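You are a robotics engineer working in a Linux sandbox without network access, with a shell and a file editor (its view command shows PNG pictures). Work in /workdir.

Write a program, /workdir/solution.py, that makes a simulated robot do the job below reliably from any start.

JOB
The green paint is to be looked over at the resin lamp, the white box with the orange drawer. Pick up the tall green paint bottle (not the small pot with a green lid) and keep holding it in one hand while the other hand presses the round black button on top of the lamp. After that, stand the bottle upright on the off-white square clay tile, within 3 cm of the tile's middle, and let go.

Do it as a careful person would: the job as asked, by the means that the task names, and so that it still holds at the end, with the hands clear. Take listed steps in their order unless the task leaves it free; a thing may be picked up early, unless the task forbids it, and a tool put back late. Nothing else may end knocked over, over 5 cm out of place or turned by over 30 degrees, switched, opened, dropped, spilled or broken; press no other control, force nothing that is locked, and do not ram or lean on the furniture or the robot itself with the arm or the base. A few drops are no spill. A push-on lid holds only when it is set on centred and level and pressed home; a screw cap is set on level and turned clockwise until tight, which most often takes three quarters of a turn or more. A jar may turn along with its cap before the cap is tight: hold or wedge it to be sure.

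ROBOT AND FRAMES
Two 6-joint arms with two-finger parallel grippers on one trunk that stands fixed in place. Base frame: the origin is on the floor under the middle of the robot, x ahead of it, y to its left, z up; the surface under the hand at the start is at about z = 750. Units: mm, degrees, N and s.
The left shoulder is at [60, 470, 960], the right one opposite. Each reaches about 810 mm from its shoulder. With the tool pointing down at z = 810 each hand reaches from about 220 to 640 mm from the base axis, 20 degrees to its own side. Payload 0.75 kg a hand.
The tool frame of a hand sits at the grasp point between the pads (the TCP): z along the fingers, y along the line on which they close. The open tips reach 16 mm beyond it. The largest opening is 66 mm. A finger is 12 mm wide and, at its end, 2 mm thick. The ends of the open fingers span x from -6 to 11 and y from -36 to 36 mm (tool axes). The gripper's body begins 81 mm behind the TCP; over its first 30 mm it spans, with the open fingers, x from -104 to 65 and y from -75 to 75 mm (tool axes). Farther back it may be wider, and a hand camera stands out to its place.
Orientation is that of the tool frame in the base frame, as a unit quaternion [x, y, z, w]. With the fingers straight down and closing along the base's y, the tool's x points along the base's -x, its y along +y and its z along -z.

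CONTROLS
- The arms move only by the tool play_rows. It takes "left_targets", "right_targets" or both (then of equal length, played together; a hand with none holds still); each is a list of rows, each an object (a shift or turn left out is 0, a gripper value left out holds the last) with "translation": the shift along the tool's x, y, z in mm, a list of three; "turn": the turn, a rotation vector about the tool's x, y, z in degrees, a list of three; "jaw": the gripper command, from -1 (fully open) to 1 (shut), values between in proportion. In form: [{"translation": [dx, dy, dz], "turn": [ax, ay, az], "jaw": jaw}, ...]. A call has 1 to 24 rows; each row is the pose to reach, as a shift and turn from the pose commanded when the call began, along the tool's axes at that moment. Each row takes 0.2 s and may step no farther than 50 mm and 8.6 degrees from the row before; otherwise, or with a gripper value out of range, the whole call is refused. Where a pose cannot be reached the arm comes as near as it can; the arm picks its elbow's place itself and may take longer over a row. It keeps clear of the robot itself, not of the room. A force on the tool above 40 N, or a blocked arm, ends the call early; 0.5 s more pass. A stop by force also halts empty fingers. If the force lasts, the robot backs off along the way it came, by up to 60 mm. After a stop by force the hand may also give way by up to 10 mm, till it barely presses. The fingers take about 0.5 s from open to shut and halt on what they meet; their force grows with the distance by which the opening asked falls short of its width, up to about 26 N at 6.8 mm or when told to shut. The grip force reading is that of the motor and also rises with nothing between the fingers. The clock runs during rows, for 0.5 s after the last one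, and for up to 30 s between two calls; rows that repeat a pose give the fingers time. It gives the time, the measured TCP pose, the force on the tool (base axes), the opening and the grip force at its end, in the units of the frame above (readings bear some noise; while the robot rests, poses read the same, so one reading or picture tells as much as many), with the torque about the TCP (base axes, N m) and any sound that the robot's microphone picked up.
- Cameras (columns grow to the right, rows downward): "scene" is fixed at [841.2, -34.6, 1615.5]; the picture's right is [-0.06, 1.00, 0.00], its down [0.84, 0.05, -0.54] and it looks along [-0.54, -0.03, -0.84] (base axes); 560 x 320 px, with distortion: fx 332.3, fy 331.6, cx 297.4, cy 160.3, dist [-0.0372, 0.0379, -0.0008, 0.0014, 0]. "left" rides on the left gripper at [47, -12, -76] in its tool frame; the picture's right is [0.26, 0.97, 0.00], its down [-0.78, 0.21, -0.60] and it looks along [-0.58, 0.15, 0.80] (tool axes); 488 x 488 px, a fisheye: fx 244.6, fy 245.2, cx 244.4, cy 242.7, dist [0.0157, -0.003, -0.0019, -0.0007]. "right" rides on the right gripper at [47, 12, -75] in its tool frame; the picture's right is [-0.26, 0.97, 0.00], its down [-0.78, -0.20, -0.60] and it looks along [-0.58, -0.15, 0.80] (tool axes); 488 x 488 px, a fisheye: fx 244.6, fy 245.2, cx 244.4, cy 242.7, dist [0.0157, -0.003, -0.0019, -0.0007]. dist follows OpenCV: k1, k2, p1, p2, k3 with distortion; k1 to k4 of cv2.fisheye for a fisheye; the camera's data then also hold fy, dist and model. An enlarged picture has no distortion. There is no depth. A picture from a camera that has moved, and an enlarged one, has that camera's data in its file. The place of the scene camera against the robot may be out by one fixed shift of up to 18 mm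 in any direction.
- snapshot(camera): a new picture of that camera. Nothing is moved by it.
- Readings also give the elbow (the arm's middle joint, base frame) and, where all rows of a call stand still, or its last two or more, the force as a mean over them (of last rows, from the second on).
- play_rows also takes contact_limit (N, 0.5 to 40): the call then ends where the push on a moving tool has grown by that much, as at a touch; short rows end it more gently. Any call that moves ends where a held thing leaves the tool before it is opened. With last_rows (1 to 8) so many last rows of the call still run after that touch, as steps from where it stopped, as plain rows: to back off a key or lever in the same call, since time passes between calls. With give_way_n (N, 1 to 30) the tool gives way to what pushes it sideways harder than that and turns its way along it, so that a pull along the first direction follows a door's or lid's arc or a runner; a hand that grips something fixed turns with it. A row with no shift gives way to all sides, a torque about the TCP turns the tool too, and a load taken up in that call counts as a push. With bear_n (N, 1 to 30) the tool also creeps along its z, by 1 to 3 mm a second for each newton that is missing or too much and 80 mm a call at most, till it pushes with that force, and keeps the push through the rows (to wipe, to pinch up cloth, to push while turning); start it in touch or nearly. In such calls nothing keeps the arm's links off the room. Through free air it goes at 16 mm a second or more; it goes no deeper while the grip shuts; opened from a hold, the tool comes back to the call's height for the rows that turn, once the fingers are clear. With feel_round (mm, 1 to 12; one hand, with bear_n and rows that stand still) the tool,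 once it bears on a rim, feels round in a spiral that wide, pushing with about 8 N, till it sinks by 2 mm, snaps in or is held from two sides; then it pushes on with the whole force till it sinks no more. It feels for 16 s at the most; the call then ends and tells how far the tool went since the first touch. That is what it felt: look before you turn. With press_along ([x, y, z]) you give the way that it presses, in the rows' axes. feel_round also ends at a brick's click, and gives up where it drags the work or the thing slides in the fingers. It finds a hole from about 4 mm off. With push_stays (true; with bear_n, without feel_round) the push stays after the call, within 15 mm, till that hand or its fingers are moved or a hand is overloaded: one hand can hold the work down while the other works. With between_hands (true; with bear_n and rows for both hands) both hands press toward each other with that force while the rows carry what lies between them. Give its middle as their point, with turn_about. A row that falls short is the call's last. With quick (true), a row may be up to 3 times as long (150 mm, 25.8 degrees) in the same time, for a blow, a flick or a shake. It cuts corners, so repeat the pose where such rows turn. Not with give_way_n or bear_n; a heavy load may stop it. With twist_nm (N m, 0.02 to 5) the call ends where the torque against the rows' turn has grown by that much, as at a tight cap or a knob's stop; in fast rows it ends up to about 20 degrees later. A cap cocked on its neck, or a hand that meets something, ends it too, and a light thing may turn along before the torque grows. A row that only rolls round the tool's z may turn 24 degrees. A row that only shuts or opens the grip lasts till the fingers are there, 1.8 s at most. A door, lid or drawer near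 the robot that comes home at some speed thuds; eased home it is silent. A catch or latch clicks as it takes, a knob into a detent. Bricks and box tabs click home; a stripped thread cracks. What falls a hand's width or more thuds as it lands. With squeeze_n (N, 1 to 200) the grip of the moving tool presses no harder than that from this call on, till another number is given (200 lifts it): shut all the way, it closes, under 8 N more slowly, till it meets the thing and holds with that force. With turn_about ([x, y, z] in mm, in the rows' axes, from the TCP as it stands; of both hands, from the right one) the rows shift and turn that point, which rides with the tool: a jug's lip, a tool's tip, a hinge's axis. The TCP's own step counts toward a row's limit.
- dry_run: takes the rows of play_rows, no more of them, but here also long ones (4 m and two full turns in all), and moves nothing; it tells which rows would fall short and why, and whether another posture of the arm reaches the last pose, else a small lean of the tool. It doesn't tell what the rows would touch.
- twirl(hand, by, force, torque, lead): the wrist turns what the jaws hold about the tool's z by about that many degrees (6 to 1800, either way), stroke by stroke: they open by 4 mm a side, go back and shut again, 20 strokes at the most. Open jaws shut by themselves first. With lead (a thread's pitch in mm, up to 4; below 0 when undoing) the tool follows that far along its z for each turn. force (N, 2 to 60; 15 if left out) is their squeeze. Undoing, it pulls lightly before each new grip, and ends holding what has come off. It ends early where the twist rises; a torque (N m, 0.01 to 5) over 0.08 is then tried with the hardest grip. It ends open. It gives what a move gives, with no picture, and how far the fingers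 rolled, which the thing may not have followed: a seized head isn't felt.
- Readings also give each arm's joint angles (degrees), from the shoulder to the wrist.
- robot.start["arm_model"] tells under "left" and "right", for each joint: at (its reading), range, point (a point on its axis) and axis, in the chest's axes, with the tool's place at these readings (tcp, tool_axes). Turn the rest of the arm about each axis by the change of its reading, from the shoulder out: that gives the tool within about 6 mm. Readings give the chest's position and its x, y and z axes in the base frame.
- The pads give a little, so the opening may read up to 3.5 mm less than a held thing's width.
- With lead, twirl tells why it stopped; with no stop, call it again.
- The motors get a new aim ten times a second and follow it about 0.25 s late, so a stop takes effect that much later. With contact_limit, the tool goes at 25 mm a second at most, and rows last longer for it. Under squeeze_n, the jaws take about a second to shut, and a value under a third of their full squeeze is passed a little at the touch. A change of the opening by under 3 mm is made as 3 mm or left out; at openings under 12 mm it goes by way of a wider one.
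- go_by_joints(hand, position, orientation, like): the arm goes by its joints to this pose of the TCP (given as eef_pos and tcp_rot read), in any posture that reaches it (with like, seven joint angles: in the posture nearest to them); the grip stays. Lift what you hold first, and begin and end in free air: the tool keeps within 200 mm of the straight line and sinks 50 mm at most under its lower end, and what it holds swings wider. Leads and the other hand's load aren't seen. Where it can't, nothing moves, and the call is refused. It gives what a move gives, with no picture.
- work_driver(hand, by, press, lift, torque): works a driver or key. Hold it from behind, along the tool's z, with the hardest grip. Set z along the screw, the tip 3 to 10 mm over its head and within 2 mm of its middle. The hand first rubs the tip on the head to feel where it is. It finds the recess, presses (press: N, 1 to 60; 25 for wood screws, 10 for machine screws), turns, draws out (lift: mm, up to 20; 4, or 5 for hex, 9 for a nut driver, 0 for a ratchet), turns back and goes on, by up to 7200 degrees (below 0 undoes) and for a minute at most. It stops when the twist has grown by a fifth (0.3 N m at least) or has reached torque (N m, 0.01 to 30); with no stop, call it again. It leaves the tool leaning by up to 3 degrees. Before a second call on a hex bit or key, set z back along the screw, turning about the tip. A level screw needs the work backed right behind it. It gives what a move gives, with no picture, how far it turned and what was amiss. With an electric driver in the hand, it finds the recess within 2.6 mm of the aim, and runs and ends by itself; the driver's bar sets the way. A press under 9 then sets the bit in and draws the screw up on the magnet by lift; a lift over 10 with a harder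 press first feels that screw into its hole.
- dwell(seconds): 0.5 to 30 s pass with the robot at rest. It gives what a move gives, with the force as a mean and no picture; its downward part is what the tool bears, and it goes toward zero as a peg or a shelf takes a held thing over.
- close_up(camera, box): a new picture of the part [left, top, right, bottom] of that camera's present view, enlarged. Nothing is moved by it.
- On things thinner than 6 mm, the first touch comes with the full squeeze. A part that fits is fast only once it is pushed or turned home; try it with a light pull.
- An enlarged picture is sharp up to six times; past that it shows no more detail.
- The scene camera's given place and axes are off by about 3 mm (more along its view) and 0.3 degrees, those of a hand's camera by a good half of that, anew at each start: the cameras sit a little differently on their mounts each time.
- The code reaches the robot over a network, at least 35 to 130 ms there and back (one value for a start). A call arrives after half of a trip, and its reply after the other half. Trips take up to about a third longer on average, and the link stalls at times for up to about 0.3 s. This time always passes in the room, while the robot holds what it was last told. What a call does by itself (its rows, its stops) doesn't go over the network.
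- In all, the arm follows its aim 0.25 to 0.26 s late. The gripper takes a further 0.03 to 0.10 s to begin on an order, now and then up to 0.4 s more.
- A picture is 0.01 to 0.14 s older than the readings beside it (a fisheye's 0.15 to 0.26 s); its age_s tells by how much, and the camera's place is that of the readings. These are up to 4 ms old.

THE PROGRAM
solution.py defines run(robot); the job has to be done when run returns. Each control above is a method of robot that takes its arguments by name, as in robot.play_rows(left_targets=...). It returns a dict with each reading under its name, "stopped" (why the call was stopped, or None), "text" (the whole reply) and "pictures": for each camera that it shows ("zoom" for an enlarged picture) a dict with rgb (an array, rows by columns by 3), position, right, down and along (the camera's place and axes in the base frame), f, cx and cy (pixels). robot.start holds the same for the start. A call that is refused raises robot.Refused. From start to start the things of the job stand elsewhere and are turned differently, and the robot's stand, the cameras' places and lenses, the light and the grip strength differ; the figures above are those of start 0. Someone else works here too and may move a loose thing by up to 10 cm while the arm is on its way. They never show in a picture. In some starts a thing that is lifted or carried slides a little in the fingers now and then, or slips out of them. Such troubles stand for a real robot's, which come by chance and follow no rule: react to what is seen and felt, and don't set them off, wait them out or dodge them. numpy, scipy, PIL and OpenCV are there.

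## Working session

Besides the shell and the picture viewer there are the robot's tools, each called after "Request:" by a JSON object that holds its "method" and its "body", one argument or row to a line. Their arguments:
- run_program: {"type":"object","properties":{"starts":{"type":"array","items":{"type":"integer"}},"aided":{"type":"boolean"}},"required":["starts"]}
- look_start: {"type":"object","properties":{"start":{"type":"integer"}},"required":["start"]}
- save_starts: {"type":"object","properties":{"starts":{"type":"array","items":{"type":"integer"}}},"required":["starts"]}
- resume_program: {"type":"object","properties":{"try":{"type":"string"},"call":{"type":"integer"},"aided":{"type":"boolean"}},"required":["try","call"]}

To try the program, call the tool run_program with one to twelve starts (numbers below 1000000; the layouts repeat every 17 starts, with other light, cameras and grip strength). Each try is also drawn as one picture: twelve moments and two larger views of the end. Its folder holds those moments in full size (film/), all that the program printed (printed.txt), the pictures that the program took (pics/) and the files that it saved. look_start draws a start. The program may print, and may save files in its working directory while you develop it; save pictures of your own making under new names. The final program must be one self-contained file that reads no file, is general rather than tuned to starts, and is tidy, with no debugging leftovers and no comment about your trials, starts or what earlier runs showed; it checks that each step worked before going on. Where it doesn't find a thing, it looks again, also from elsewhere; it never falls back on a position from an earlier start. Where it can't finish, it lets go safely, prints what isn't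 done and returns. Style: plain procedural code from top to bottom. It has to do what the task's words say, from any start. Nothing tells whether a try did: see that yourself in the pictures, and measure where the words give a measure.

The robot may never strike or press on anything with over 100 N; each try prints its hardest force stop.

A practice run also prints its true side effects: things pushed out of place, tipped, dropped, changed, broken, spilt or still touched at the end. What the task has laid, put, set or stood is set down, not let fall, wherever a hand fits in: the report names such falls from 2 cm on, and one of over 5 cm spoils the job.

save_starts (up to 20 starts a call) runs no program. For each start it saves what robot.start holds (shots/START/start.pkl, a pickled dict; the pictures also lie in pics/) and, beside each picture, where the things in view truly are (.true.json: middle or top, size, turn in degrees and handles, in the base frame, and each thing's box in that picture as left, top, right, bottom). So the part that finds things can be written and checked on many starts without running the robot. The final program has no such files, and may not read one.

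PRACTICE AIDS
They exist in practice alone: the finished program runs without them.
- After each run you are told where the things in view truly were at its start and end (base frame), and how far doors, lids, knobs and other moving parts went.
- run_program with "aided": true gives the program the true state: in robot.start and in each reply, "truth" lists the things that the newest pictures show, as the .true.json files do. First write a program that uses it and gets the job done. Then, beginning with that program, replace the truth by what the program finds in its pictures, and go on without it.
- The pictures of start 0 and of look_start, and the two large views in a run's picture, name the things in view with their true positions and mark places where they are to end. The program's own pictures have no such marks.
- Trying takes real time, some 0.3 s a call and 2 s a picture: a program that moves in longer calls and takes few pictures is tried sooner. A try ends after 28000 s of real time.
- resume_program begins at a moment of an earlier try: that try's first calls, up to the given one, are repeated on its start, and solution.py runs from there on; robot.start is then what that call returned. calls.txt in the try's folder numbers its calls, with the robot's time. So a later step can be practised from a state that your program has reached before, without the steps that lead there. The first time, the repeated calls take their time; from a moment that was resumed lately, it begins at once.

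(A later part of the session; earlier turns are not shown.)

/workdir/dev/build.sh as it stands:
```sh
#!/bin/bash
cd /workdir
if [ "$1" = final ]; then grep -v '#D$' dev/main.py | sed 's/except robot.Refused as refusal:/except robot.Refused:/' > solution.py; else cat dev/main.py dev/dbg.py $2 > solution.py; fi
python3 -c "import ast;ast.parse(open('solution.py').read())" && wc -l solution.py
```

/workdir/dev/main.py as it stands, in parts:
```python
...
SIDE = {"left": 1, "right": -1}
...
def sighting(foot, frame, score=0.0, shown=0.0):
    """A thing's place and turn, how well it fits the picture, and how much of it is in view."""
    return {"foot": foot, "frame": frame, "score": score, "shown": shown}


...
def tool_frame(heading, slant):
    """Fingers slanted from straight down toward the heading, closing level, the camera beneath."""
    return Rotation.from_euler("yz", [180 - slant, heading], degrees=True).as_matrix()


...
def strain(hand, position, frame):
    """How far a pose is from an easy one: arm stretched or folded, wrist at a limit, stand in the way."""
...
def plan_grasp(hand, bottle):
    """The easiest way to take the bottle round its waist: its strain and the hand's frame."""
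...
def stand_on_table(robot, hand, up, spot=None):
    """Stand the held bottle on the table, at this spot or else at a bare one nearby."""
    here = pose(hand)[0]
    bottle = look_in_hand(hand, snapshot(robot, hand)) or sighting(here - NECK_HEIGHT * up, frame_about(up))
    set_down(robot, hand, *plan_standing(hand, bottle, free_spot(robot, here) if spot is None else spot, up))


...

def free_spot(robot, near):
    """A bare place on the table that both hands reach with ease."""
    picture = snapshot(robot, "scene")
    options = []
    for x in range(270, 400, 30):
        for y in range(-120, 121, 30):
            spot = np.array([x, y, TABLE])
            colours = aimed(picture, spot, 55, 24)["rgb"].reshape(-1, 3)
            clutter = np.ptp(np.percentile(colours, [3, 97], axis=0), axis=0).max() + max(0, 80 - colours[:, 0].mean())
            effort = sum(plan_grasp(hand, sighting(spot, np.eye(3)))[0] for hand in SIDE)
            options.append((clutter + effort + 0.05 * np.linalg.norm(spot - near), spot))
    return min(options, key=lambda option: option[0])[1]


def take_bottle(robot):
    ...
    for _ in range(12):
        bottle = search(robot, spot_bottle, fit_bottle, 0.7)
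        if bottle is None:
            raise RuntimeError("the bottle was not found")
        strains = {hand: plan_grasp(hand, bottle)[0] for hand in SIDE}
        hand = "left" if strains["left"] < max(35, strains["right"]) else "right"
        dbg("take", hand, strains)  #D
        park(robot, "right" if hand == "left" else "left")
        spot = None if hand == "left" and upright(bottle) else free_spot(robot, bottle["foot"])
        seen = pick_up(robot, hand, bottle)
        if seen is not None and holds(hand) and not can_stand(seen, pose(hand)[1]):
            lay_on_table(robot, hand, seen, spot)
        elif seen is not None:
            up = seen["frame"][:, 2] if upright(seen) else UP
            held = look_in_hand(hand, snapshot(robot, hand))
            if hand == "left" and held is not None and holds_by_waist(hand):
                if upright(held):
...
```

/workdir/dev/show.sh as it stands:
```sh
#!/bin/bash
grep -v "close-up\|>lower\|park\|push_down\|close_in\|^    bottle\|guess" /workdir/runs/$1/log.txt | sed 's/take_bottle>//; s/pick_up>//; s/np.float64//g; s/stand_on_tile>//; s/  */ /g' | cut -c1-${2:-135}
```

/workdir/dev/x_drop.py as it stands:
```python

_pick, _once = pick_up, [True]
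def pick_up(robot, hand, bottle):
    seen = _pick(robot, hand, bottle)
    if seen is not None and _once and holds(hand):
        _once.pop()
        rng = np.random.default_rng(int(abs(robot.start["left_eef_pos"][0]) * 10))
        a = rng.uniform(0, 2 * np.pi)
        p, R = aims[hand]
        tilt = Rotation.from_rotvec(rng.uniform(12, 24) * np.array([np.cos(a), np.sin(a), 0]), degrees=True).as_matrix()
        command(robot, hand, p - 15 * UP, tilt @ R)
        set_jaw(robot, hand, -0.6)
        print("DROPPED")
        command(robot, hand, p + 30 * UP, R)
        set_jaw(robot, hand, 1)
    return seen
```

```bash
cd /workdir && for s in 7; do echo "== $s"; sed -n '/DROPPED/,$p' runs/033_start$s/log.txt | grep -v "guess\|>park\|push_down\|>lower" | sed 's/take_bottle>//; s/pick_up>//g; s/np.float64//g; s/stand_on_tile>//; s/  */ /g' | cut -c1-170 | head -75; done; cat runs/033_start7/printed.txt
```

```text
== 7
DROPPED
pick_up l 32.8 [416.1 29.2 891.2] lag [ 2.9 -3.1 21.3] F [ 0 0 -9] w 53.1 J [ 42 28 98 71 28 -91] 
set_jaw l 34.0 [416.1 28.6 892.7] lag [ 2.9 -2.5 19.8] F [ 1 0 -8] w 0.0 J [ 42 27 98 70 28 -91] 
 held None
set_jaw l 35.7 [416.8 28.1 894.3] lag [ 2.2 -2. 18.2] F [ 0 -1 -7] w 65.9 J [ 42 27 97 70 28 -90] 
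withdraw>move l 37.9 [402.2 101.6 962.7] lag [-1.6 1.4 10.8] F [ 12 -10 -3] w 65.9 J [ 35 12 107 60 37 -82] 
 close-up [408.2 15.1 767.6] axis [35.5 45. ] 0.88 1.0 
take left {'left': (27.081501082137493), 'right': (51.785493661168175)}
set_jaw l 40.6 [401.9 102. 962.7] lag [-1.3 1. 10.8] F [10 -9 -4] w 65.9 J [ 35 12 107 60 37 -82] 
by joints, in reach: True
travel><genexpr>>point_down l 43.7 [318.7 152.5 958.5] lag [ 1.3 -2.5 4.2] F [-10 12 -4] w 65.9 J [50 12 93 0 75 81] 
travel>move l 46.2 [476. 107.1 890.1] lag [ 4. -0.9 8.2] F [-23 13 -1] w 65.9 J [30 48 51 29 85 79] 
close_in>nudge l 48.9 [479. 76.5 836.5] lag [ 0.6 -3.1 4.5] F [-4 2 5] w 65.9 J [33 55 47 30 80 82] 
 bottle [425.4 6.1 768.8] axis [32. 47.5] 0.88 1.0 tool [ 42.7 2.4 102.9]
close_in>nudge l 50.9 [462.1 57.7 798. ] lag [ 0.5 -2.8 4.2] F [ 3 -1 5] w 65.9 J [35 58 50 31 74 83] 
 bottle [425. 7.4 769.3] axis [32. 47.5] 0.87 1.0 tool [39.6 1.7 56.2]
close_in>nudge l 52.5 [451.9 48.2 772.6] lag [ 1.4 -2.8 5.8] F [-3 3 5] w 65.9 J [37 60 50 31 72 83] 
 bottle [425. 7.7 768.6] axis [32. 47.5] 0.89 0.99 tool [40.2 -0.3 27.6]
set_jaw l 54.3 [451.8 48.3 771.8] lag [ 1.5 -2.9 6.6] F [-13 11 4] w 33.0 J [37 60 50 31 72 83] 
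move l 58.0 [444.6 54.7 801.2] lag [0. 0. 0.] F [ 0 -1 0] w 0.0 J [37 57 50 30 77 86] STOP stopped in row 13 (left hand): the held thing left the tool; the commanded pose
 held [388.1 -21.9 721.3] axis [29.4 32.5] 0.7 1.0 tool [ 43.6 -4.2 116.3]
set_jaw l 59.7 [444.4 55. 801.5] lag [ 0.2 -0.3 -0.3] F [-16 11 0] w 65.9 J [37 57 50 30 77 86] 
withdraw>move l 62.1 [477.2 90.4 890.7] lag [ 2.6 -0. 12.4] F [-7 3 -6] w 65.9 J [32 55 37 29 94 90] 
 close-up [403. 11.9 767.4] axis [23.3 52.3] 0.78 0.48 
take left {'left': (0.0), 'right': (18.5)}
set_jaw l 65.1 [478. 90.3 892.2] lag [ 1.8 0.1 10.9] F [-3 1 -4] w 65.9 J [32 55 37 29 94 90] 
travel>move l 66.7 [449.2 118.5 887.1] lag [ 0.9 -0.7 11.2] F [ 19 -12 -3] w 65.9 J [31 36 74 32 70 85] 
close_in>nudge l 69.3 [462.3 81.7 851.3] lag [-0.1 -1.9 -7. ] F [-16 11 2] w 65.9 J [33 43 68 33 64 76] 
 bottle [418.3 7.1 770.2] axis [31.1 48.1] 0.89 1.0 tool [ 34.7 6.7 113.3]
close_in>nudge l 71.6 [450.6 60. 799.1] lag [-0.3 -0.3 -7.4] F [-14 13 5] w 65.9 J [36 49 66 33 60 76] 
 bottle [417.8 7.9 769.7] axis [31. 48.1] 0.89 1.0 tool [39.1 1.9 55.8]
close_in>nudge l 73.2 [445. 51. 774.2] lag [-1.1 -1.5 -7. ] F [-15 12 5] w 65.9 J [37 52 66 34 58 75] 
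 bottle [417.8 8.5 769.3] axis [30.9 48.2] 0.89 1.0 tool [41.4 0.3 29.2]
set_jaw l 75.0 [445.5 49.5 774.6] lag [-1.6 0. -7.4] F [-14 9 5] w 32.6 J [37 53 66 35 58 75] 
move l 78.9 [440.8 52.9 807. ] lag [0. 0. 0.] F [ 2 -2 0] w 0.0 J [37 49 65 33 63 79] STOP stopped in row 14 (left hand): the held thing left the tool; the commanded pose
 held None
set_jaw l 80.5 [440.5 52.8 807.2] lag [ 0.3 0.1 -0.2] F [-5 3 0] w 65.9 J [37 49 65 33 63 79] 
withdraw>move l 83.0 [459.5 98.4 890.9] lag [ 4.1 -1.5 18. ] F [ 0 0 -9] w 65.9 J [32 42 63 31 76 81] 
 close-up [397.7 15.4 768.5] axis [38.2 42.6] 0.61 0.81 
 close-up [449.4 73. 767.2] axis [-38.7 -42.3] 0.6 0.82 
 close-up [449.6 72.7 766.7] axis [-38.8 -42.2] 0.6 0.82 
 close-up [397.6 15.5 768.7] axis [38.4 42.4] 0.61 0.81 
park>rise>move l 87.0 [459.1 99.1 952.8] lag [ 0.4 -0.7 17.2] F [ 0 0 -7] w 65.9 J [32 40 54 30 86 87] 
park>travel>move l 91.2 [ 350.3 420.6 1087.3] lag [-0.3 -0.6 2.7] F [13 -3 7] w 65.9 J [ 8 -18 104 1 84 0] 
 close-up [397. 15.2 767.4] axis [34.4 45.8] 0.86 1.0 
take left {'left': (12.624697770377907), 'right': (45.405199970811054)}
set_jaw l 93.8 [ 350. 421.1 1087.2] lag [ 0. -1.1 2.8] F [10 -2 5] w 65.9 J [ 8 -18 104 1 84 0] 
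travel>move l 98.0 [465.5 109.2 905.1] lag [ 1.1 -1.2 -6.8] F [-15 11 1] w 65.9 J [31 43 58 30 82 78] 
close_in>nudge l 100.8 [464.2 74.4 833.6] lag [-0.4 -0.2 -7.5] F [-19 15 2] w 65.9 J [34 52 54 30 76 84] 
 bottle [414.4 6.3 768.7] axis [30.3 48.5] 0.88 1.0 tool [40.9 2.3 98.2]
close_in>nudge l 102.9 [452.4 57.7 799.9] lag [ -3.5 1.4 -10.3] F [ 3 -1 4] w 65.9 J [36 55 56 31 71 83] 
 bottle [414.4 7.1 769.1] axis [30.4 48.5] 0.87 1.0 tool [39.3 4.2 58.3]
close_in>nudge l 104.5 [441.4 48.9 774.1] lag [ -4.1 1.3 -10.6] F [ 4 -2 4] w 65.9 J [37 57 57 32 68 82] 
 bottle [414.3 7.8 768.7] axis [30.3 48.6] 0.89 1.0 tool [39.9 1. 29.4]
set_jaw l 106.2 [441.1 48.7 773.4] lag [-3.8 1.5 -9.9] F [1 0 5] w 32.2 J [37 57 57 32 67 82] 
move l 111.3 [436.9 51.5 823.9] lag [ 4.2 -2.8 19.5] F [ 15 -11 -7] w 32.2 J [37 52 56 31 74 87] 
move>nudge l 113.3 [441.3 48.8 842.3] lag [ 4. -2.9 20.6] F [ 2 -1 -9] w 32.2 J [37 51 56 31 74 87] 
 held [415.2 7.6 838.6] axis [30.2 48.6] 0.88 1.0 tool [40.4 0.1 27.7]
by joints, in reach: True
travel>rise>move l 115.5 [437.3 51.2 888.6] lag [ 4. -2.4 21.4] F [ 0 0 -9] w 32.2 J [37 48 51 30 82 91] 
travel><genexpr>>point_down l 118.0 [317.3 152.5 871.3] lag [ 2.7 -2.5 17.3] F [ 11 -14 -4] w 32.2 J [ 51 20 100 0 62 -34] 
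travel>move l 121.5 [410.8 16.8 860. ] lag [ 3. -3.9 8.6] F [-8 6 5] w 32.2 J [ 42 33 102 109 32 -132] 
press_button>move r 126.5 [ 625.7 -163.1 952.3] lag [1.4 4.4 4.1] F [-16 -8 0] w 32.2 J [28 32 77 1 21 -1] 
press_button>nudge r 129.8 [ 659.5 -147.5 893.6] lag [4. 1.8 4.3] F [-21 -10 3] w 32.2 J [28 43 68 2 18 -3] 
 button [ 692.4 -131.3 827.6] axis [1.5 0.9] 0.93 1.0 tool [26.7 -1.8 70.6]
press_button>nudge r 131.9 [ 682. -136.2 877.2] lag [2.6 0.2 4.1] F [-25 -14 2] w 32.2 J [28 50 59 1 19 -2] 
 button [ 691. -132.1 830.2] axis [2.1 1.5] 0.93 1.0 tool [30.1 -0.7 37.5]
click off target [ 0.8 -0.1 2.8]
press_button>swing_up r 143.7 [ 682.3 -138.1 895.7] lag [ 3.5 1.4 38.5] F [ 4 1 -8] w 32.2 J [27 47 64 2 12 -2] 
park>rise>move r 145.1 [ 679.8 -139.1 931.6] lag [ 2.5 1. 38.4] F [-2 -1 -9] w 32.2 J [27 45 59 1 23 -1] 
rise>move>nudge r 146.6 [ 684.2 -137. 970. ] lag [ 0.6 -0.1 38.4] F [ 0 0 -8] w 32.2 J [27 43 57 1 24 -1] 
park>travel>move r 151.2 [ 355.1 -419.9 1085.8] lag [-5.1 -0.1 4.2] F [14 3 6] w 32.2 J [ 9 -17 103 1 84 -1] 
 close-up [ 589.7 -369.1 750.5] axis [ 8.6 19.4] 0.72 1.0 
 held [412.1 12.8 808.6] axis [ 3. -7.6] 0.86 0.97 tool [41.8 -0.3 26.8]
view_tile>travel>move l 157.5 [266.3 232.2 861.2] lag [ 3.1 -0.6 9.3] F [ 4 -1 -10] w 32.2 J [ 13 25 131 68 76 -154] 
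pick_up>pick_up>move l 58.0 [444.6  54.7 801.2] lag [0. 0. 0 STOP stopped in row 13 (left hand): the held thing left the tool; the commanded pose is now the
pick_up>pick_up>move l 78.9 [440.8  52.9 807. ] lag [0. 0. 0 STOP stopped in row 14 (left hand): the held thing left the tool; the commanded pose is now the
Done.
 
```

View /workdir/runs/033_start7/film.png

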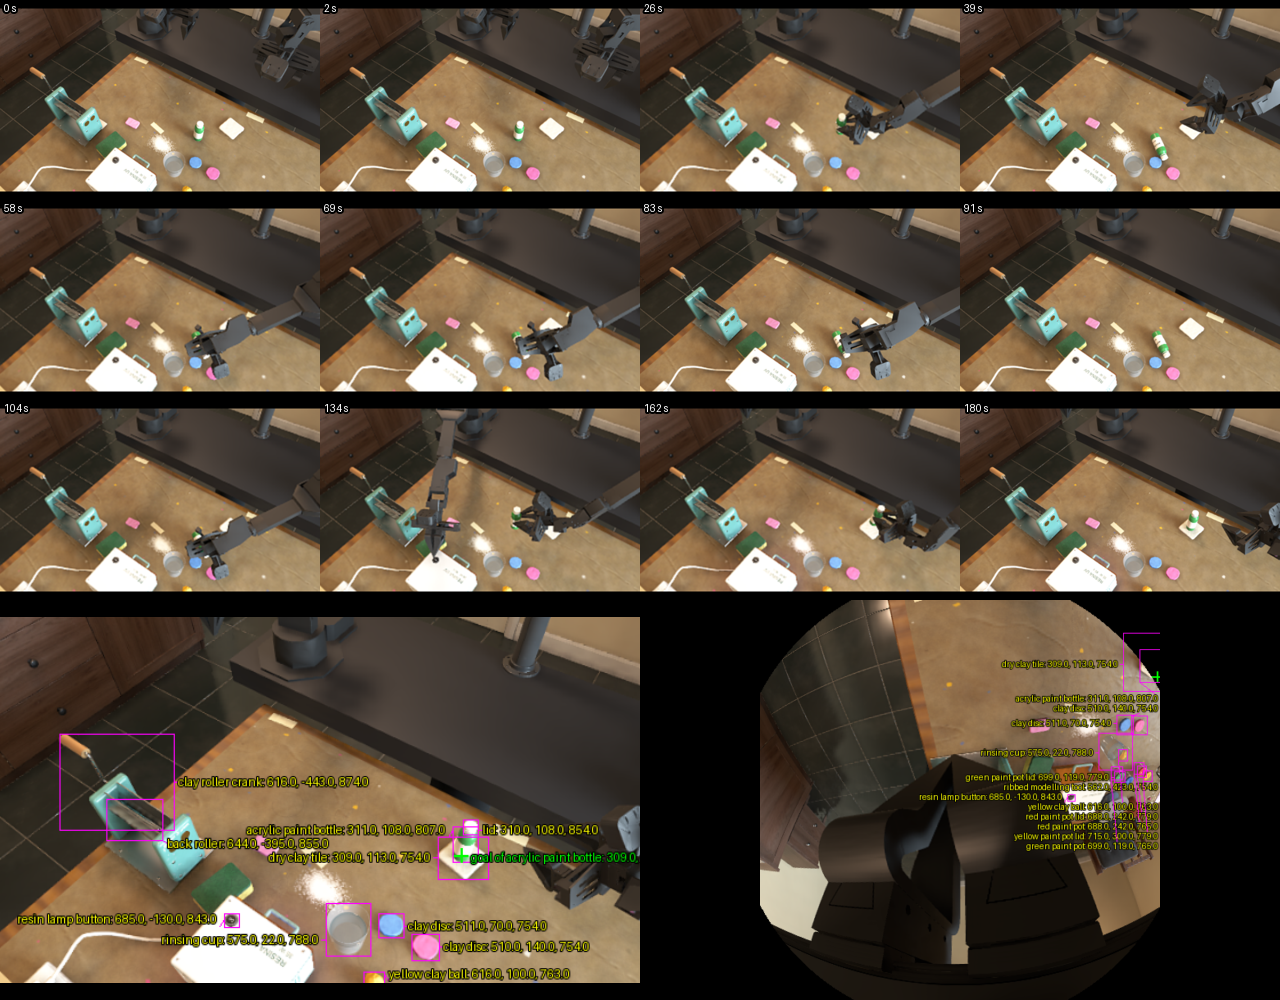

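```bash
cd /workdir && for s in 9; do echo "== $s"; sed -n '/DROPPED/,$p' runs/033_start$s/log.txt | grep -v "guess\|>park\|push_down\|>lower" | sed 's/take_bottle>//; s/pick_up>//g; s/np.float64//g; s/stand_on_tile>//; s/  */ /g; s/hand out of reach, approached as far as the arm can//; s/\(\.[0-9]\)[0-9]*/\1/g' | cut -c1-165 | sed -n 6,62p; done
```

```text
== 9
withdraw>move l 34.8 [312.9 43.3 977. ] lag [-0.3 2.7 7. ] F [ 10 -12 -3] w 65.9 J [ 47 9 109 60 36 -84] 
 close-up [199.1 -62.5 767.8] axis [-4.8 57.1] 0.8 0.9 
take right {'left': (87.2), 'right': (86.2)}
park>travel>move l 40.1 [ 346.9 421.2 1088.8] lag [ 3.1 -1.2 1.2] F [-10 1 -10] w 65.9 J [ 8 -19 105 1 84 -1] 
set_jaw r 41.8 [ 350. -421.5 1088. ] lag [0. 1.5 2. ] F [3 0 0] w 65.9 J [ 9 -18 104 0 84 0] 
travel>move r 46.8 [193. 32.4 910.2] lag [-1.8 -1.4 -1.5] F [ -5 -31 -4] w 65.9 J [ 77 57 26 -6 114 -18] 
close_in>nudge r 49.1 [201. 23. 841.8] lag [ 4. -1. -10.8] F [ 3 26 6] w 65.9 J [ 76 56 42 -6 100 -18] right : row 7 (row 7: the arm would meet the robot's body; sho
 bottle [209.2 -48.6 764.3] axis [-5.2 57. ] 0.9 0.9 tool [40.1 -2. 97.9]
close_in>nudge r 50.0 [201. 22.9 841.8] lag [0. 0. 0.] F [ 3 24 6] w 65.9 J [ 76 56 42 -6 100 -18] right : row 1 (row 1: the arm would meet the robot's body; short b
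 bottle [209.1 -48.6 764.7] axis [-5.2 57. ] 0.9 0.9 tool [40.1 -2. 97.6]
close_in>nudge r 50.9 [201. 22.9 841.9] lag [0. 0. 0.] F [ 3 22 5] w 65.9 J [ 76 56 42 -6 100 -18] right : row 1 (row 1: the arm would meet the robot's body; short b
 bottle [209.2 -48.6 764.5] axis [-5.3 57. ] 0.9 0.9 tool [40. -2.1 97.8]
close_in>nudge r 51.8 [201. 22.9 841.9] lag [0. 0. 0.] F [ 4 21 5] w 65.9 J [ 76 56 42 -6 100 -18] right : row 1 (row 1: the arm would meet the robot's body; short b
 bottle [209.1 -48.6 764.3] axis [-5.3 57. ] 0.9 0.9 tool [39.9 -2. 98. ]
close_in>nudge r 52.8 [201. 22.9 841.9] lag [0. 0. 0.] F [ 3 19 5] w 65.9 J [ 76 56 42 -6 100 -18] right : row 1 (row 1: the arm would meet the robot's body; short b
 bottle [209.1 -48.6 764.6] axis [-5.2 57. ] 0.9 0.9 tool [40.3 -2. 97.6]
close_in>nudge r 53.6 [201. 22.9 842. ] lag [0. 0. 0.] F [ 2 17 3] w 65.9 J [ 76 56 42 -6 100 -18] right : row 1 (row 1: the arm would meet the robot's body; short b
 bottle [209.2 -48.7 764.4] axis [-5.2 57. ] 0.9 0.9 tool [40.2 -2. 97.9]
set_jaw r 55.0 [203.4 22.7 841.5] lag [-2.4 0.2 0.5] F [ 3 17 2] w 65.9 J [ 76 56 42 -6 100 -18] 
set_jaw r 56.1 [207.8 21.8 839.9] lag [-6.8 1.1 2.1] F [ 0 -3 -2] w 65.9 J [ 75 56 43 -6 99 -18] 
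withdraw>move r 57.5 [205.3 38.3 896.2] lag [0. 0. 0.] F [ 0 -9 1] w 65.9 J [ 76 65 14 -7 119 -20] right : row 4 (row 4: joint 2 at its end (1 is at the shoulder); s
withdraw>move>nudge r 58.3 [205.1 38.2 899.3] lag [0. 0. 0.] F [ 0 -4 2] w 65.9 J [ 76 66 12 -7 120 -20] right : row 1 (row 1: the arm is stretched; short by 4.0 mm 
withdraw>move>nudge r 59.0 [204.4 37.6 901.2] lag [0. 0. 0.] F [ 0 -4 1] w 65.9 J [ 76 66 12 -7 120 -20] right : row 1 (row 1: the arm is stretched; short by 5.0 mm 
park>rise>move r 60.0 [204.3 35.7 902.7] lag [0. 0. 0.] F [ 0 -2 0] w 65.9 J [ 76 66 12 -7 121 -20] right : row 2 (row 2: the arm is stretched; short by 16.0 mm and 
rise>move>nudge r 61.0 [203.4 34.2 903.4] lag [0. 0. 0.] F [ 0 0 -3] w 65.9 J [ 76 66 11 -7 121 -20] right : row 2 (row 2: the arm is stretched; short by 16.0 mm and
rise>move>nudge r 62.0 [202.8 32.5 904.7] lag [0. 0. 0.] F [ 0 0 -5] w 65.9 J [ 76 66 11 -7 122 -20] right : row 2 (row 2: the arm is stretched; short by 17.0 mm and
park>travel>move r 67.0 [ 351.3 -426.1 1085.1] lag [-1.3 6.1 4.9] F [ 2 2 -5] w 65.9 J [ 6 -18 104 3 84 -3] 
 close-up [198.8 -62.6 767.7] axis [-4.7 57.1] 0.8 0.9 
take right {'left': (87.4), 'right': (86.4)}
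set_jaw r 69.2 [ 351.4 -426.5 1085.7] lag [-1.4 6.5 4.3] F [ 2 1 -3] w 65.9 J [ 6 -18 104 3 84 -3] 
travel>move r 74.3 [192. 30.4 926.7] lag [ -1. 0.5 -18.1] F [ -7 -31 -6] w 65.9 J [ 77 53 31 -6 112 -18] 
close_in>nudge r 76.8 [204.3 30.1 850.5] lag [0. 0. 0.] F [0 3 3] w 65.9 J [ 76 57 39 -6 101 -18] right : row 8 (row 8: the arm would meet the robot's body; short by
 bottle [209.8 -48.7 762.2] axis [-5. 57.] 0.9 0.9 tool [ 45.3 1.6 109.4]
close_in>nudge r 77.9 [204.4 30. 850. ] lag [0. 0. 0.] F [0 1 4] w 65.9 J [ 76 57 39 -6 101 -18] right : row 2 (row 2: the arm would meet the robot's body; short by 
 bottle [209.4 -48.4 763.4] axis [-5. 57.] 0.9 0.9 tool [ 45.5 2.1 107.7]
close_in>nudge r 78.8 [204.1 29.8 849.8] lag [0. 0. 0.] F [-1 0 4] w 65.9 J [ 76 57 39 -6 101 -18] right : row 1 (row 1: the arm would meet the robot's body; short b
 bottle [209.1 -48.3 763.7] axis [-5.1 57. ] 0.9 0.9 tool [ 45.4 1.8 107.1]
close_in>nudge r 79.9 [204.2 29.7 849.5] lag [0. 0. 0.] F [0 3 4] w 65.9 J [ 76 57 39 -6 101 -18] right : row 2 (row 2: the arm would meet the robot's body; short by
 bottle [209.1 -48.3 763.6] axis [-5. 57.] 0.9 0.9 tool [ 45.4 1.9 106.9]
close_in>nudge r 80.8 [204.4 29.6 849.2] lag [0. 0. 0.] F [1 1 3] w 65.9 J [ 76 57 39 -6 101 -18] right : row 1 (row 1: the arm would meet the robot's body; short by
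 bottle [209. -48.5 763.7] axis [-5. 57.] 0.9 0.9 tool [ 45.3 2.3 106.6]
close_in>nudge r 81.7 [204.5 29.6 849. ] lag [0. 0. 0.] F [0 1 3] w 65.9 J [ 76 57 39 -6 101 -18] right : row 1 (row 1: the arm would meet the robot's body; short by
 bottle [209.1 -48.5 763.8] axis [-5.1 57. ] 0.9 0.9 tool [ 45.5 2.3 106.4]
set_jaw r 83.0 [204.7 27.9 843. ] lag [-0.2 1.7 6. ] F [1 6 2] w 65.9 J [ 76 57 40 -6 101 -18] 
set_jaw r 84.1 [204.7 27.8 843.1] lag [-0.2 1.8 5.9] F [ -4 -16 -1] w 65.9 J [ 76 57 40 -6 101 -18] 
withdraw>move r 85.5 [205.6 40.4 888.7] lag [0. 0. 0.] F [ -4 -17 0] w 65.9 J [ 76 64 17 -6 116 -20] right : row 4 (row 4: the arm is stretched; short by 10.0 mm and
withdraw>move>nudge r 86.3 [205.1 39.6 890.4] lag [0. 0. 0.] F [ -3 -14 0] w 65.9 J [ 76 64 16 -6 117 -20] right : row 1 (row 1: the arm is stretched; short by 5.0 m
withdraw>move>nudge r 87.0 [205. 39.9 892.6] lag [0. 0. 0.] F [ -2 -14 0] w 65.9 J [ 76 65 15 -6 117 -20] right : row 1 (row 1: the arm is stretched; short by 4.0 mm
park>rise>move r 88.0 [203.9 36.7 895.9] lag [0. 0. 0.] F [-1 -8 -2] w 65.9 J [ 76 65 15 -7 119 -20] right : row 2 (row 2: the arm is stretched; short by 8.0 mm and 
rise>move>nudge r 89.0 [202.1 35.2 901.2] lag [0. 0. 0.] F [ 0 -5 -3] w 65.9 J [ 76 65 14 -7 120 -20] right : row 2 (row 2: the arm is stretched; short by 19.0 mm an
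rise>move>nudge r 90.0 [201.6 34.9 913.7] lag [0. 0. 0.] F [-1 -3 0] w 65.9 J [ 76 64 12 -7 121 -20] right : row 2 (row 2: the arm is stretched; short by 19.0 mm and
park>travel>move r 95.0 [ 352.6 -418.7 1079.8] lag [-2.6 -1.3 10.2] F [-1 1 -8] w 65.9 J [ 8 -17 105 1 83 -1] 
 close-up [199. -62.5 767.7] axis [-4.8 57.1] 0.8 0.9 
take right {'left': (87.2), 'right': (86.2)}
set_jaw r 97.4 [ 352.7 -418.7 1080.6] lag [-2.7 -1.3 9.4] F [ 0 1 -6] w 65.9 J [ 8 -17 105 1 83 -1] 
travel>move r 102.5 [192.5 31.7 914. ] lag [-1.3 -0.7 -5.3] F [ -6 -32 -4] w 65.9 J [ 77 56 29 -6 113 -18] 
close_in>nudge r 104.9 [203. 28.5 850.2] lag [ 2.6 -5.5 -22.4] F [ -3 -10 1] w 65.9 J [ 76 56 40 -6 101 -18] right : row 7 (row 7: the arm would meet the robot's bod
```

View /workdir/runs/033_start9/film.png

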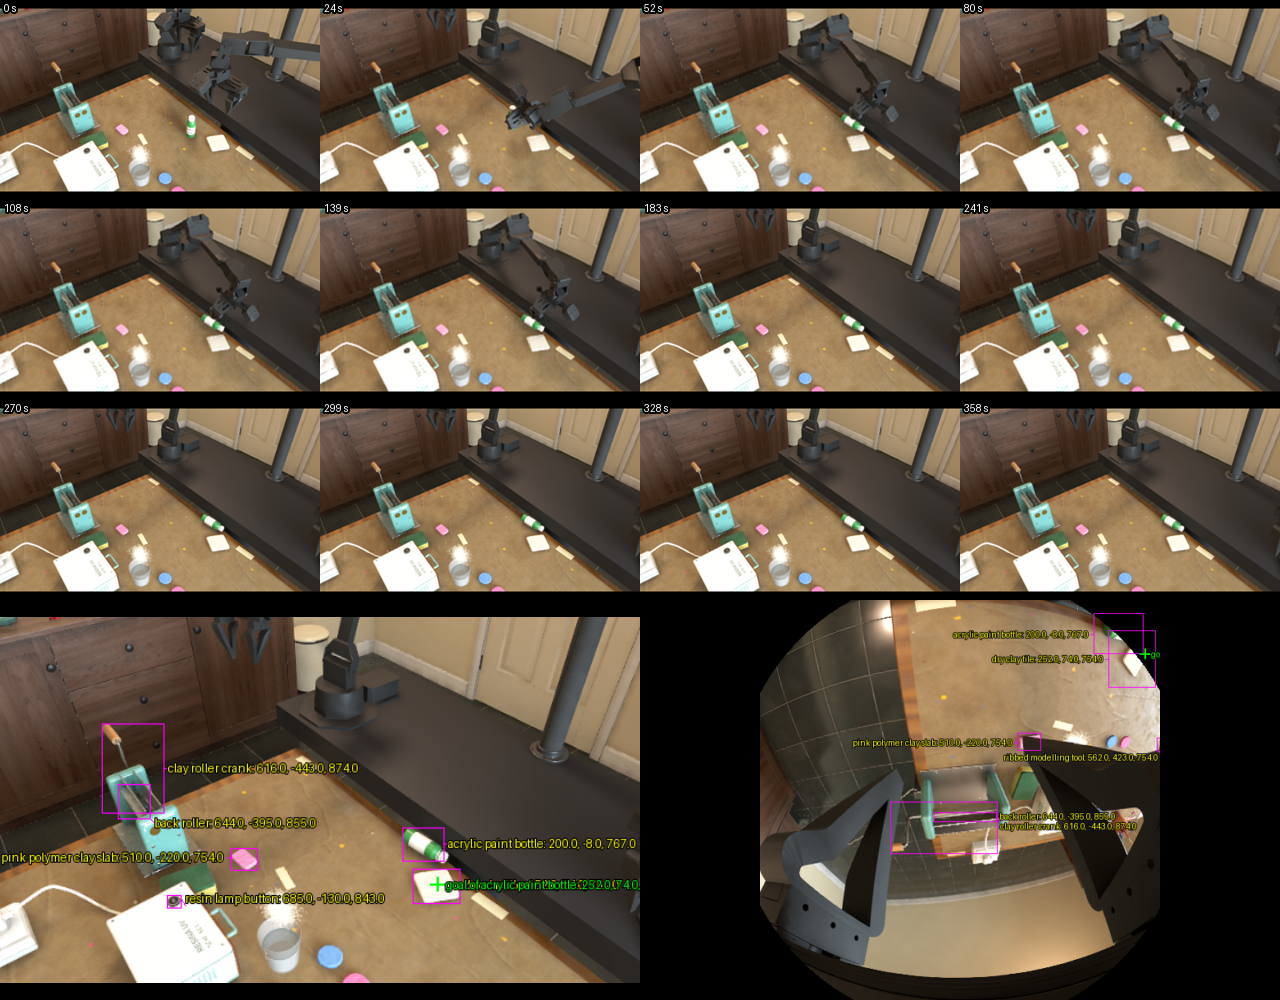

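```bash
cd /workdir && for s in 5 1 2 3 6 8 11; do echo -n "$s: lay=$(grep -c lay_on runs/033_start$s/log.txt) "; grep -h "^take " runs/033_start$s/log.txt | sed 's/np.float64//g; s/\(\.[0-9]\)[0-9]*/\1/g' | tr '\n' ' '; echo; done; for s in 2; do echo "== $s"; sed -n '/DROPPED/,/press_button/p' runs/033_start$s/log.txt | grep -v "guess\|>park\|push_down\|>lower" | sed 's/take_bottle>//; s/pick_up>//g; s/np.float64//g; s/stand_on_tile>//; s/  */ /g; s/hand out of reach, approached as far as the arm can//; s/\(\.[0-9]\)[0-9]*/\1/g' | cut -c1-150 | sed -n 6,110p; done
```

```text
5: lay=0 take left {'left': (0.0), 'right': (0.0)} take left {'left': (7.6), 'right': (39.6)} 
1: lay=0 take left {'left': (1.4), 'right': (1.0)} take right {'left': (80.6), 'right': (2.0)} take left {'left': (0.0), 'right': (0.0)} 
2: lay=67 take left {'left': (5.5), 'right': (2.5)} take right {'left': (43.0), 'right': (15.0)} take left {'left': (0.0), 'right': (18.0)} 
3: lay=0 take left {'left': (0.2), 'right': (0.2)} take left {'left': (23.3), 'right': (15.0)} 
6: lay=0 take left {'left': (8.4), 'right': (0.5)} take left {'left': (5.8), 'right': (0.5)} 
8: lay=0 take left {'left': (0.0), 'right': (0.5)} take left {'left': (29.2), 'right': (15.0)} 
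11: lay=14 take left {'left': (0.0), 'right': (0.0)} take right {'left': (98.6), 'right': (73.6)} take left {'left': (2.0), 'right': (15.0)} 
== 2
withdraw>move l 34.2 [292.2 -76.2 932.9] lag [ 0.1 0.9 27.4] F [ 11 -16 -5] w 66.1 J [ 53 33 84 71 48 -97] 
withdraw>move>nudge l 35.4 [292.1 -74.5 959.1] lag [ 0.3 0.2 28.7] F [ 9 -14 -5] w 66.1 J [ 53 30 84 70 48 -96] 
 close-up [ 433.8 -153.8 764.8] axis [-2.5 57.2] 0.8 1.0 
take right {'left': (43.0), 'right': (15.0)}
park>travel>move l 41.5 [ 348.4 418.7 1085.8] lag [1.6 1.3 4.2] F [-11 1 -9] w 66.1 J [ 10 -18 104 0 84 0] 
set_jaw r 43.0 [ 349.9 -420.1 1087.6] lag [0.1 0.1 2.4] F [3 0 0] w 66.1 J [ 9 -18 104 0 84 0] 
travel>move r 47.3 [ 432.2 -110.8 918.2] lag [-0.4 2.9 -1.3] F [-16 -16 -3] w 66.1 J [ 44 35 64 0 80 -48] 
close_in>nudge r 50.2 [444. -97.9 843.3] lag [-0.7 0.1 -1.9] F [-2 -1 3] w 66.1 J [ 44 43 64 0 71 -52] 
 bottle [ 450.3 -147.9 769.6] axis [-6.5 56.9] 0.9 1.0 tool [50.4 -0.2 73.7]
close_in>nudge r 51.9 [ 446.8 -100.6 806. ] lag [-2.4 -1.5 -4. ] F [4 5 4] w 66.1 J [ 43 46 67 0 66 -53] 
 bottle [ 450.5 -148.2 768. ] axis [-6.4 56.9] 0.9 1.0 tool [47.9 2. 37.6]
close_in>nudge r 53.6 [ 445.8 -102.6 774.5] lag [-2.8 -1.4 -4. ] F [1 1 5] w 66.1 J [ 43 49 67 0 63 -52] 
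 bottle [ 451. -148.3 767.4] axis [-6.4 56.9] 0.8 1.0 tool [46. -0. 7.2]
set_jaw r 55.2 [ 446. -102.4 773.7] lag [-3. -1.6 -3.2] F [-7 -6 5] w 66.1 J [ 43 49 67 0 62 -52] 
move r 59.8 [ 442.4 -107.4 819. ] lag [ 3.6 5. 24.7] F [ -1 -1 -10] w 66.1 J [ 43 46 64 0 72 -52] 
move>nudge r 61.9 [ 446.9 -102.4 843.9] lag [ 2.7 5. 24.5] F [ -1 -2 -10] w 66.1 J [ 43 43 64 0 72 -52] 
by joints, in reach: False
travel>rise>move r 63.4 [ 445.5 -104.4 886.4] lag [ 1.4 2. 23.6] F [ -2 -2 -10] w 66.1 J [ 43 42 58 0 82 -52] 
travel><genexpr>>point_down r 65.0 [ 319.2 -153.5 869.7] lag [ 0.8 3.5 16.7] F [12 13 -3] w 66.1 J [ 50 20 100 0 62 -36] 
set_down>travel>move r 68.2 [374.7 36.7 816.2] lag [0. 0. 0.] F [-11 -19 1] w 66.1 J [ 58 69 18 0 93 -35] right : row 13 (row 13: joint 2 at its end (
travel>move>nudge r 68.9 [374.1 38.6 815.5] lag [0. 0. 0.] F [3 4 1] w 66.1 J [ 58 71 16 0 94 -35] right : row 1 (row 1: joint 2 at its end (1 is at t
travel>move>nudge r 69.7 [374.4 39.5 816. ] lag [0. 0. 0.] F [ -7 -12 1] w 66.1 J [ 58 71 15 0 94 -35] right : row 1 (row 1: joint 2 at its end (1 is 
lay_on_table>set_down>let_go r 123.9 [379.7 71.3 782.6] lag [ 5.6 10.4 -4. ] F [ 5 9 -2] w 66.1 J [ 59 71 21 0 79 -34] 
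set_down>let_go>set_jaw r 125.5 [378.6 70.2 778.9] lag [ 6.7 11.5 -0.3] F [-10 -17 -1] w 66.1 J [ 59 71 22 0 78 -34] 
let_go>withdraw>move r 128.3 [363.1 45.4 907.6] lag [ 7.8 12.3 5.4] F [18 31 1] w 66.1 J [ 59 52 35 0 85 -34] 
park>rise>move r 129.9 [355.1 31.9 961.1] lag [ 8. 13.5 8.9] F [-2 -3 -8] w 66.1 J [ 59 48 32 0 92 -34] 
park>travel>move r 134.7 [ 339. -436.2 1086.5] lag [11. 16.2 3.5] F [7 2 0] w 66.1 J [ 4 -21 107 2 84 -5] 
 close-up [362.6 21.9 766.1] axis [-1.7 57.3] 0.8 0.9 
take left {'left': (0.0), 'right': (18.0)}
set_jaw l 137.2 [ 350.5 419.4 1086.5] lag [-0.5 0.6 3.5] F [0 0 0] w 66.1 J [ 9 -17 104 0 84 0] 
travel>move l 142.4 [358.3 140.3 895.2] lag [ 1. -2.5 3. ] F [0 3 4] w 66.1 J [ 38 13 110 35 42 105] 
close_in>nudge l 145.1 [367.4 117.4 828.4] lag [ 4.7 -5.3 5.4] F [-9 7 3] w 66.1 J [ 39 24 108 43 33 99] 
 bottle [375.1 28.5 765.3] axis [-3.3 57.2] 0.8 1.0 tool [45.9 -4.1 99.1]
close_in>nudge l 147.2 [373.1 91. 796.1] lag [ 3.6 -4.4 5. ] F [-10 9 5] w 66.1 J [ 42 31 104 46 30 97] 
 bottle [376.6 27.4 766.2] axis [-3.3 57.2] 0.8 1.0 tool [40.2 -0. 57.8]
close_in>nudge l 148.7 [373.1 77.9 771.3] lag [ 4.4 -5.5 5.3] F [-8 10 6] w 66.1 J [ 43 36 101 47 28 96] 
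 bottle [376.2 27. 766.2] axis [-3.3 57.2] 0.8 0.9 tool [41.7 -0.2 29.9]
set_jaw l 150.3 [373.8 76.4 771.8] lag [ 3.7 -4. 4.8] F [-8 7 6] w 32.5 J [ 43 36 101 47 28 97] 
move l 154.5 [367.3 82.5 816.1] lag [ 6.5 -6.1 25.7] F [ 1 -3 -9] w 32.5 J [ 43 30 101 37 35 109] 
move>nudge l 156.6 [373.2 76.7 841.5] lag [ 7.1 -6.4 26. ] F [ 4 -3 -8] w 32.5 J [ 43 27 100 36 36 110] 
 held [377. 26.6 835.8] axis [-3.4 57.2] 0.8 1.0 tool [41. -0.9 29.7]
by joints, in reach: True
travel>rise>move l 158.4 [369.3 81.6 884.2] lag [ 3.9 -4.9 25.8] F [-1 0 -9] w 32.5 J [ 43 23 96 29 45 119] 
rise>move>nudge l 159.6 [374.1 75.7 909.1] lag [ 3. -3.9 26.7] F [ 1 -1 -9] w 32.5 J [ 43 21 95 29 45 119] 
travel><genexpr>>point_down l 162.4 [317.9 151.8 891.7] lag [ 2.1 -1.8 17.4] F [ 11 -15 -2] w 32.5 J [ 51 18 98 0 65 -36] 
travel>move l 165.8 [375. 34.7 864.5] lag [ 1.8 -1.9 5.7] F [-3 2 5] w 32.5 J [ 42 28 111 112 34 -137] 
press_button>move r 170.4 [ 614.6 -226.4 965.7] lag [14.6 15.6 -8.7] F [-17 -8 0] w 32.5 J [23 25 83 4 26 -3] 
```

```bash
cd /workdir && python3 - <<'EOF'
p='dev/main.py'; s=open(p).read()
def rep(a,b):
    global s
    assert s.count(a)==1,(s.count(a),a)
    s=s.replace(a,b)
rep('''def free_spot(robot, near):
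    """A bare place on the table that both hands reach with ease."""''','''def free_spot(robot, hand, near):
    """A bare place on the table that this hand reaches from above, and from where the left can take the bottle."""''')
rep('''effort = sum(plan_grasp(hand, sighting(spot, np.eye(3)))[0] for hand in SIDE)''','''effort = strain(hand, spot, tool_frame(0, 0)) / 2 + plan_grasp("left", sighting(spot, np.eye(3)))[0]''')
rep('free_spot(robot, here) if','free_spot(robot, hand, here) if')
rep('free_spot(robot, bottle["foot"])','free_spot(robot, hand, bottle["foot"])')
open(p,'w').write(s)
EOF
dev/build.sh dbg dev/x_drop.py; awk 'length>120 && !/#D$/' dev/main.py
```

```text
939 solution.py
```

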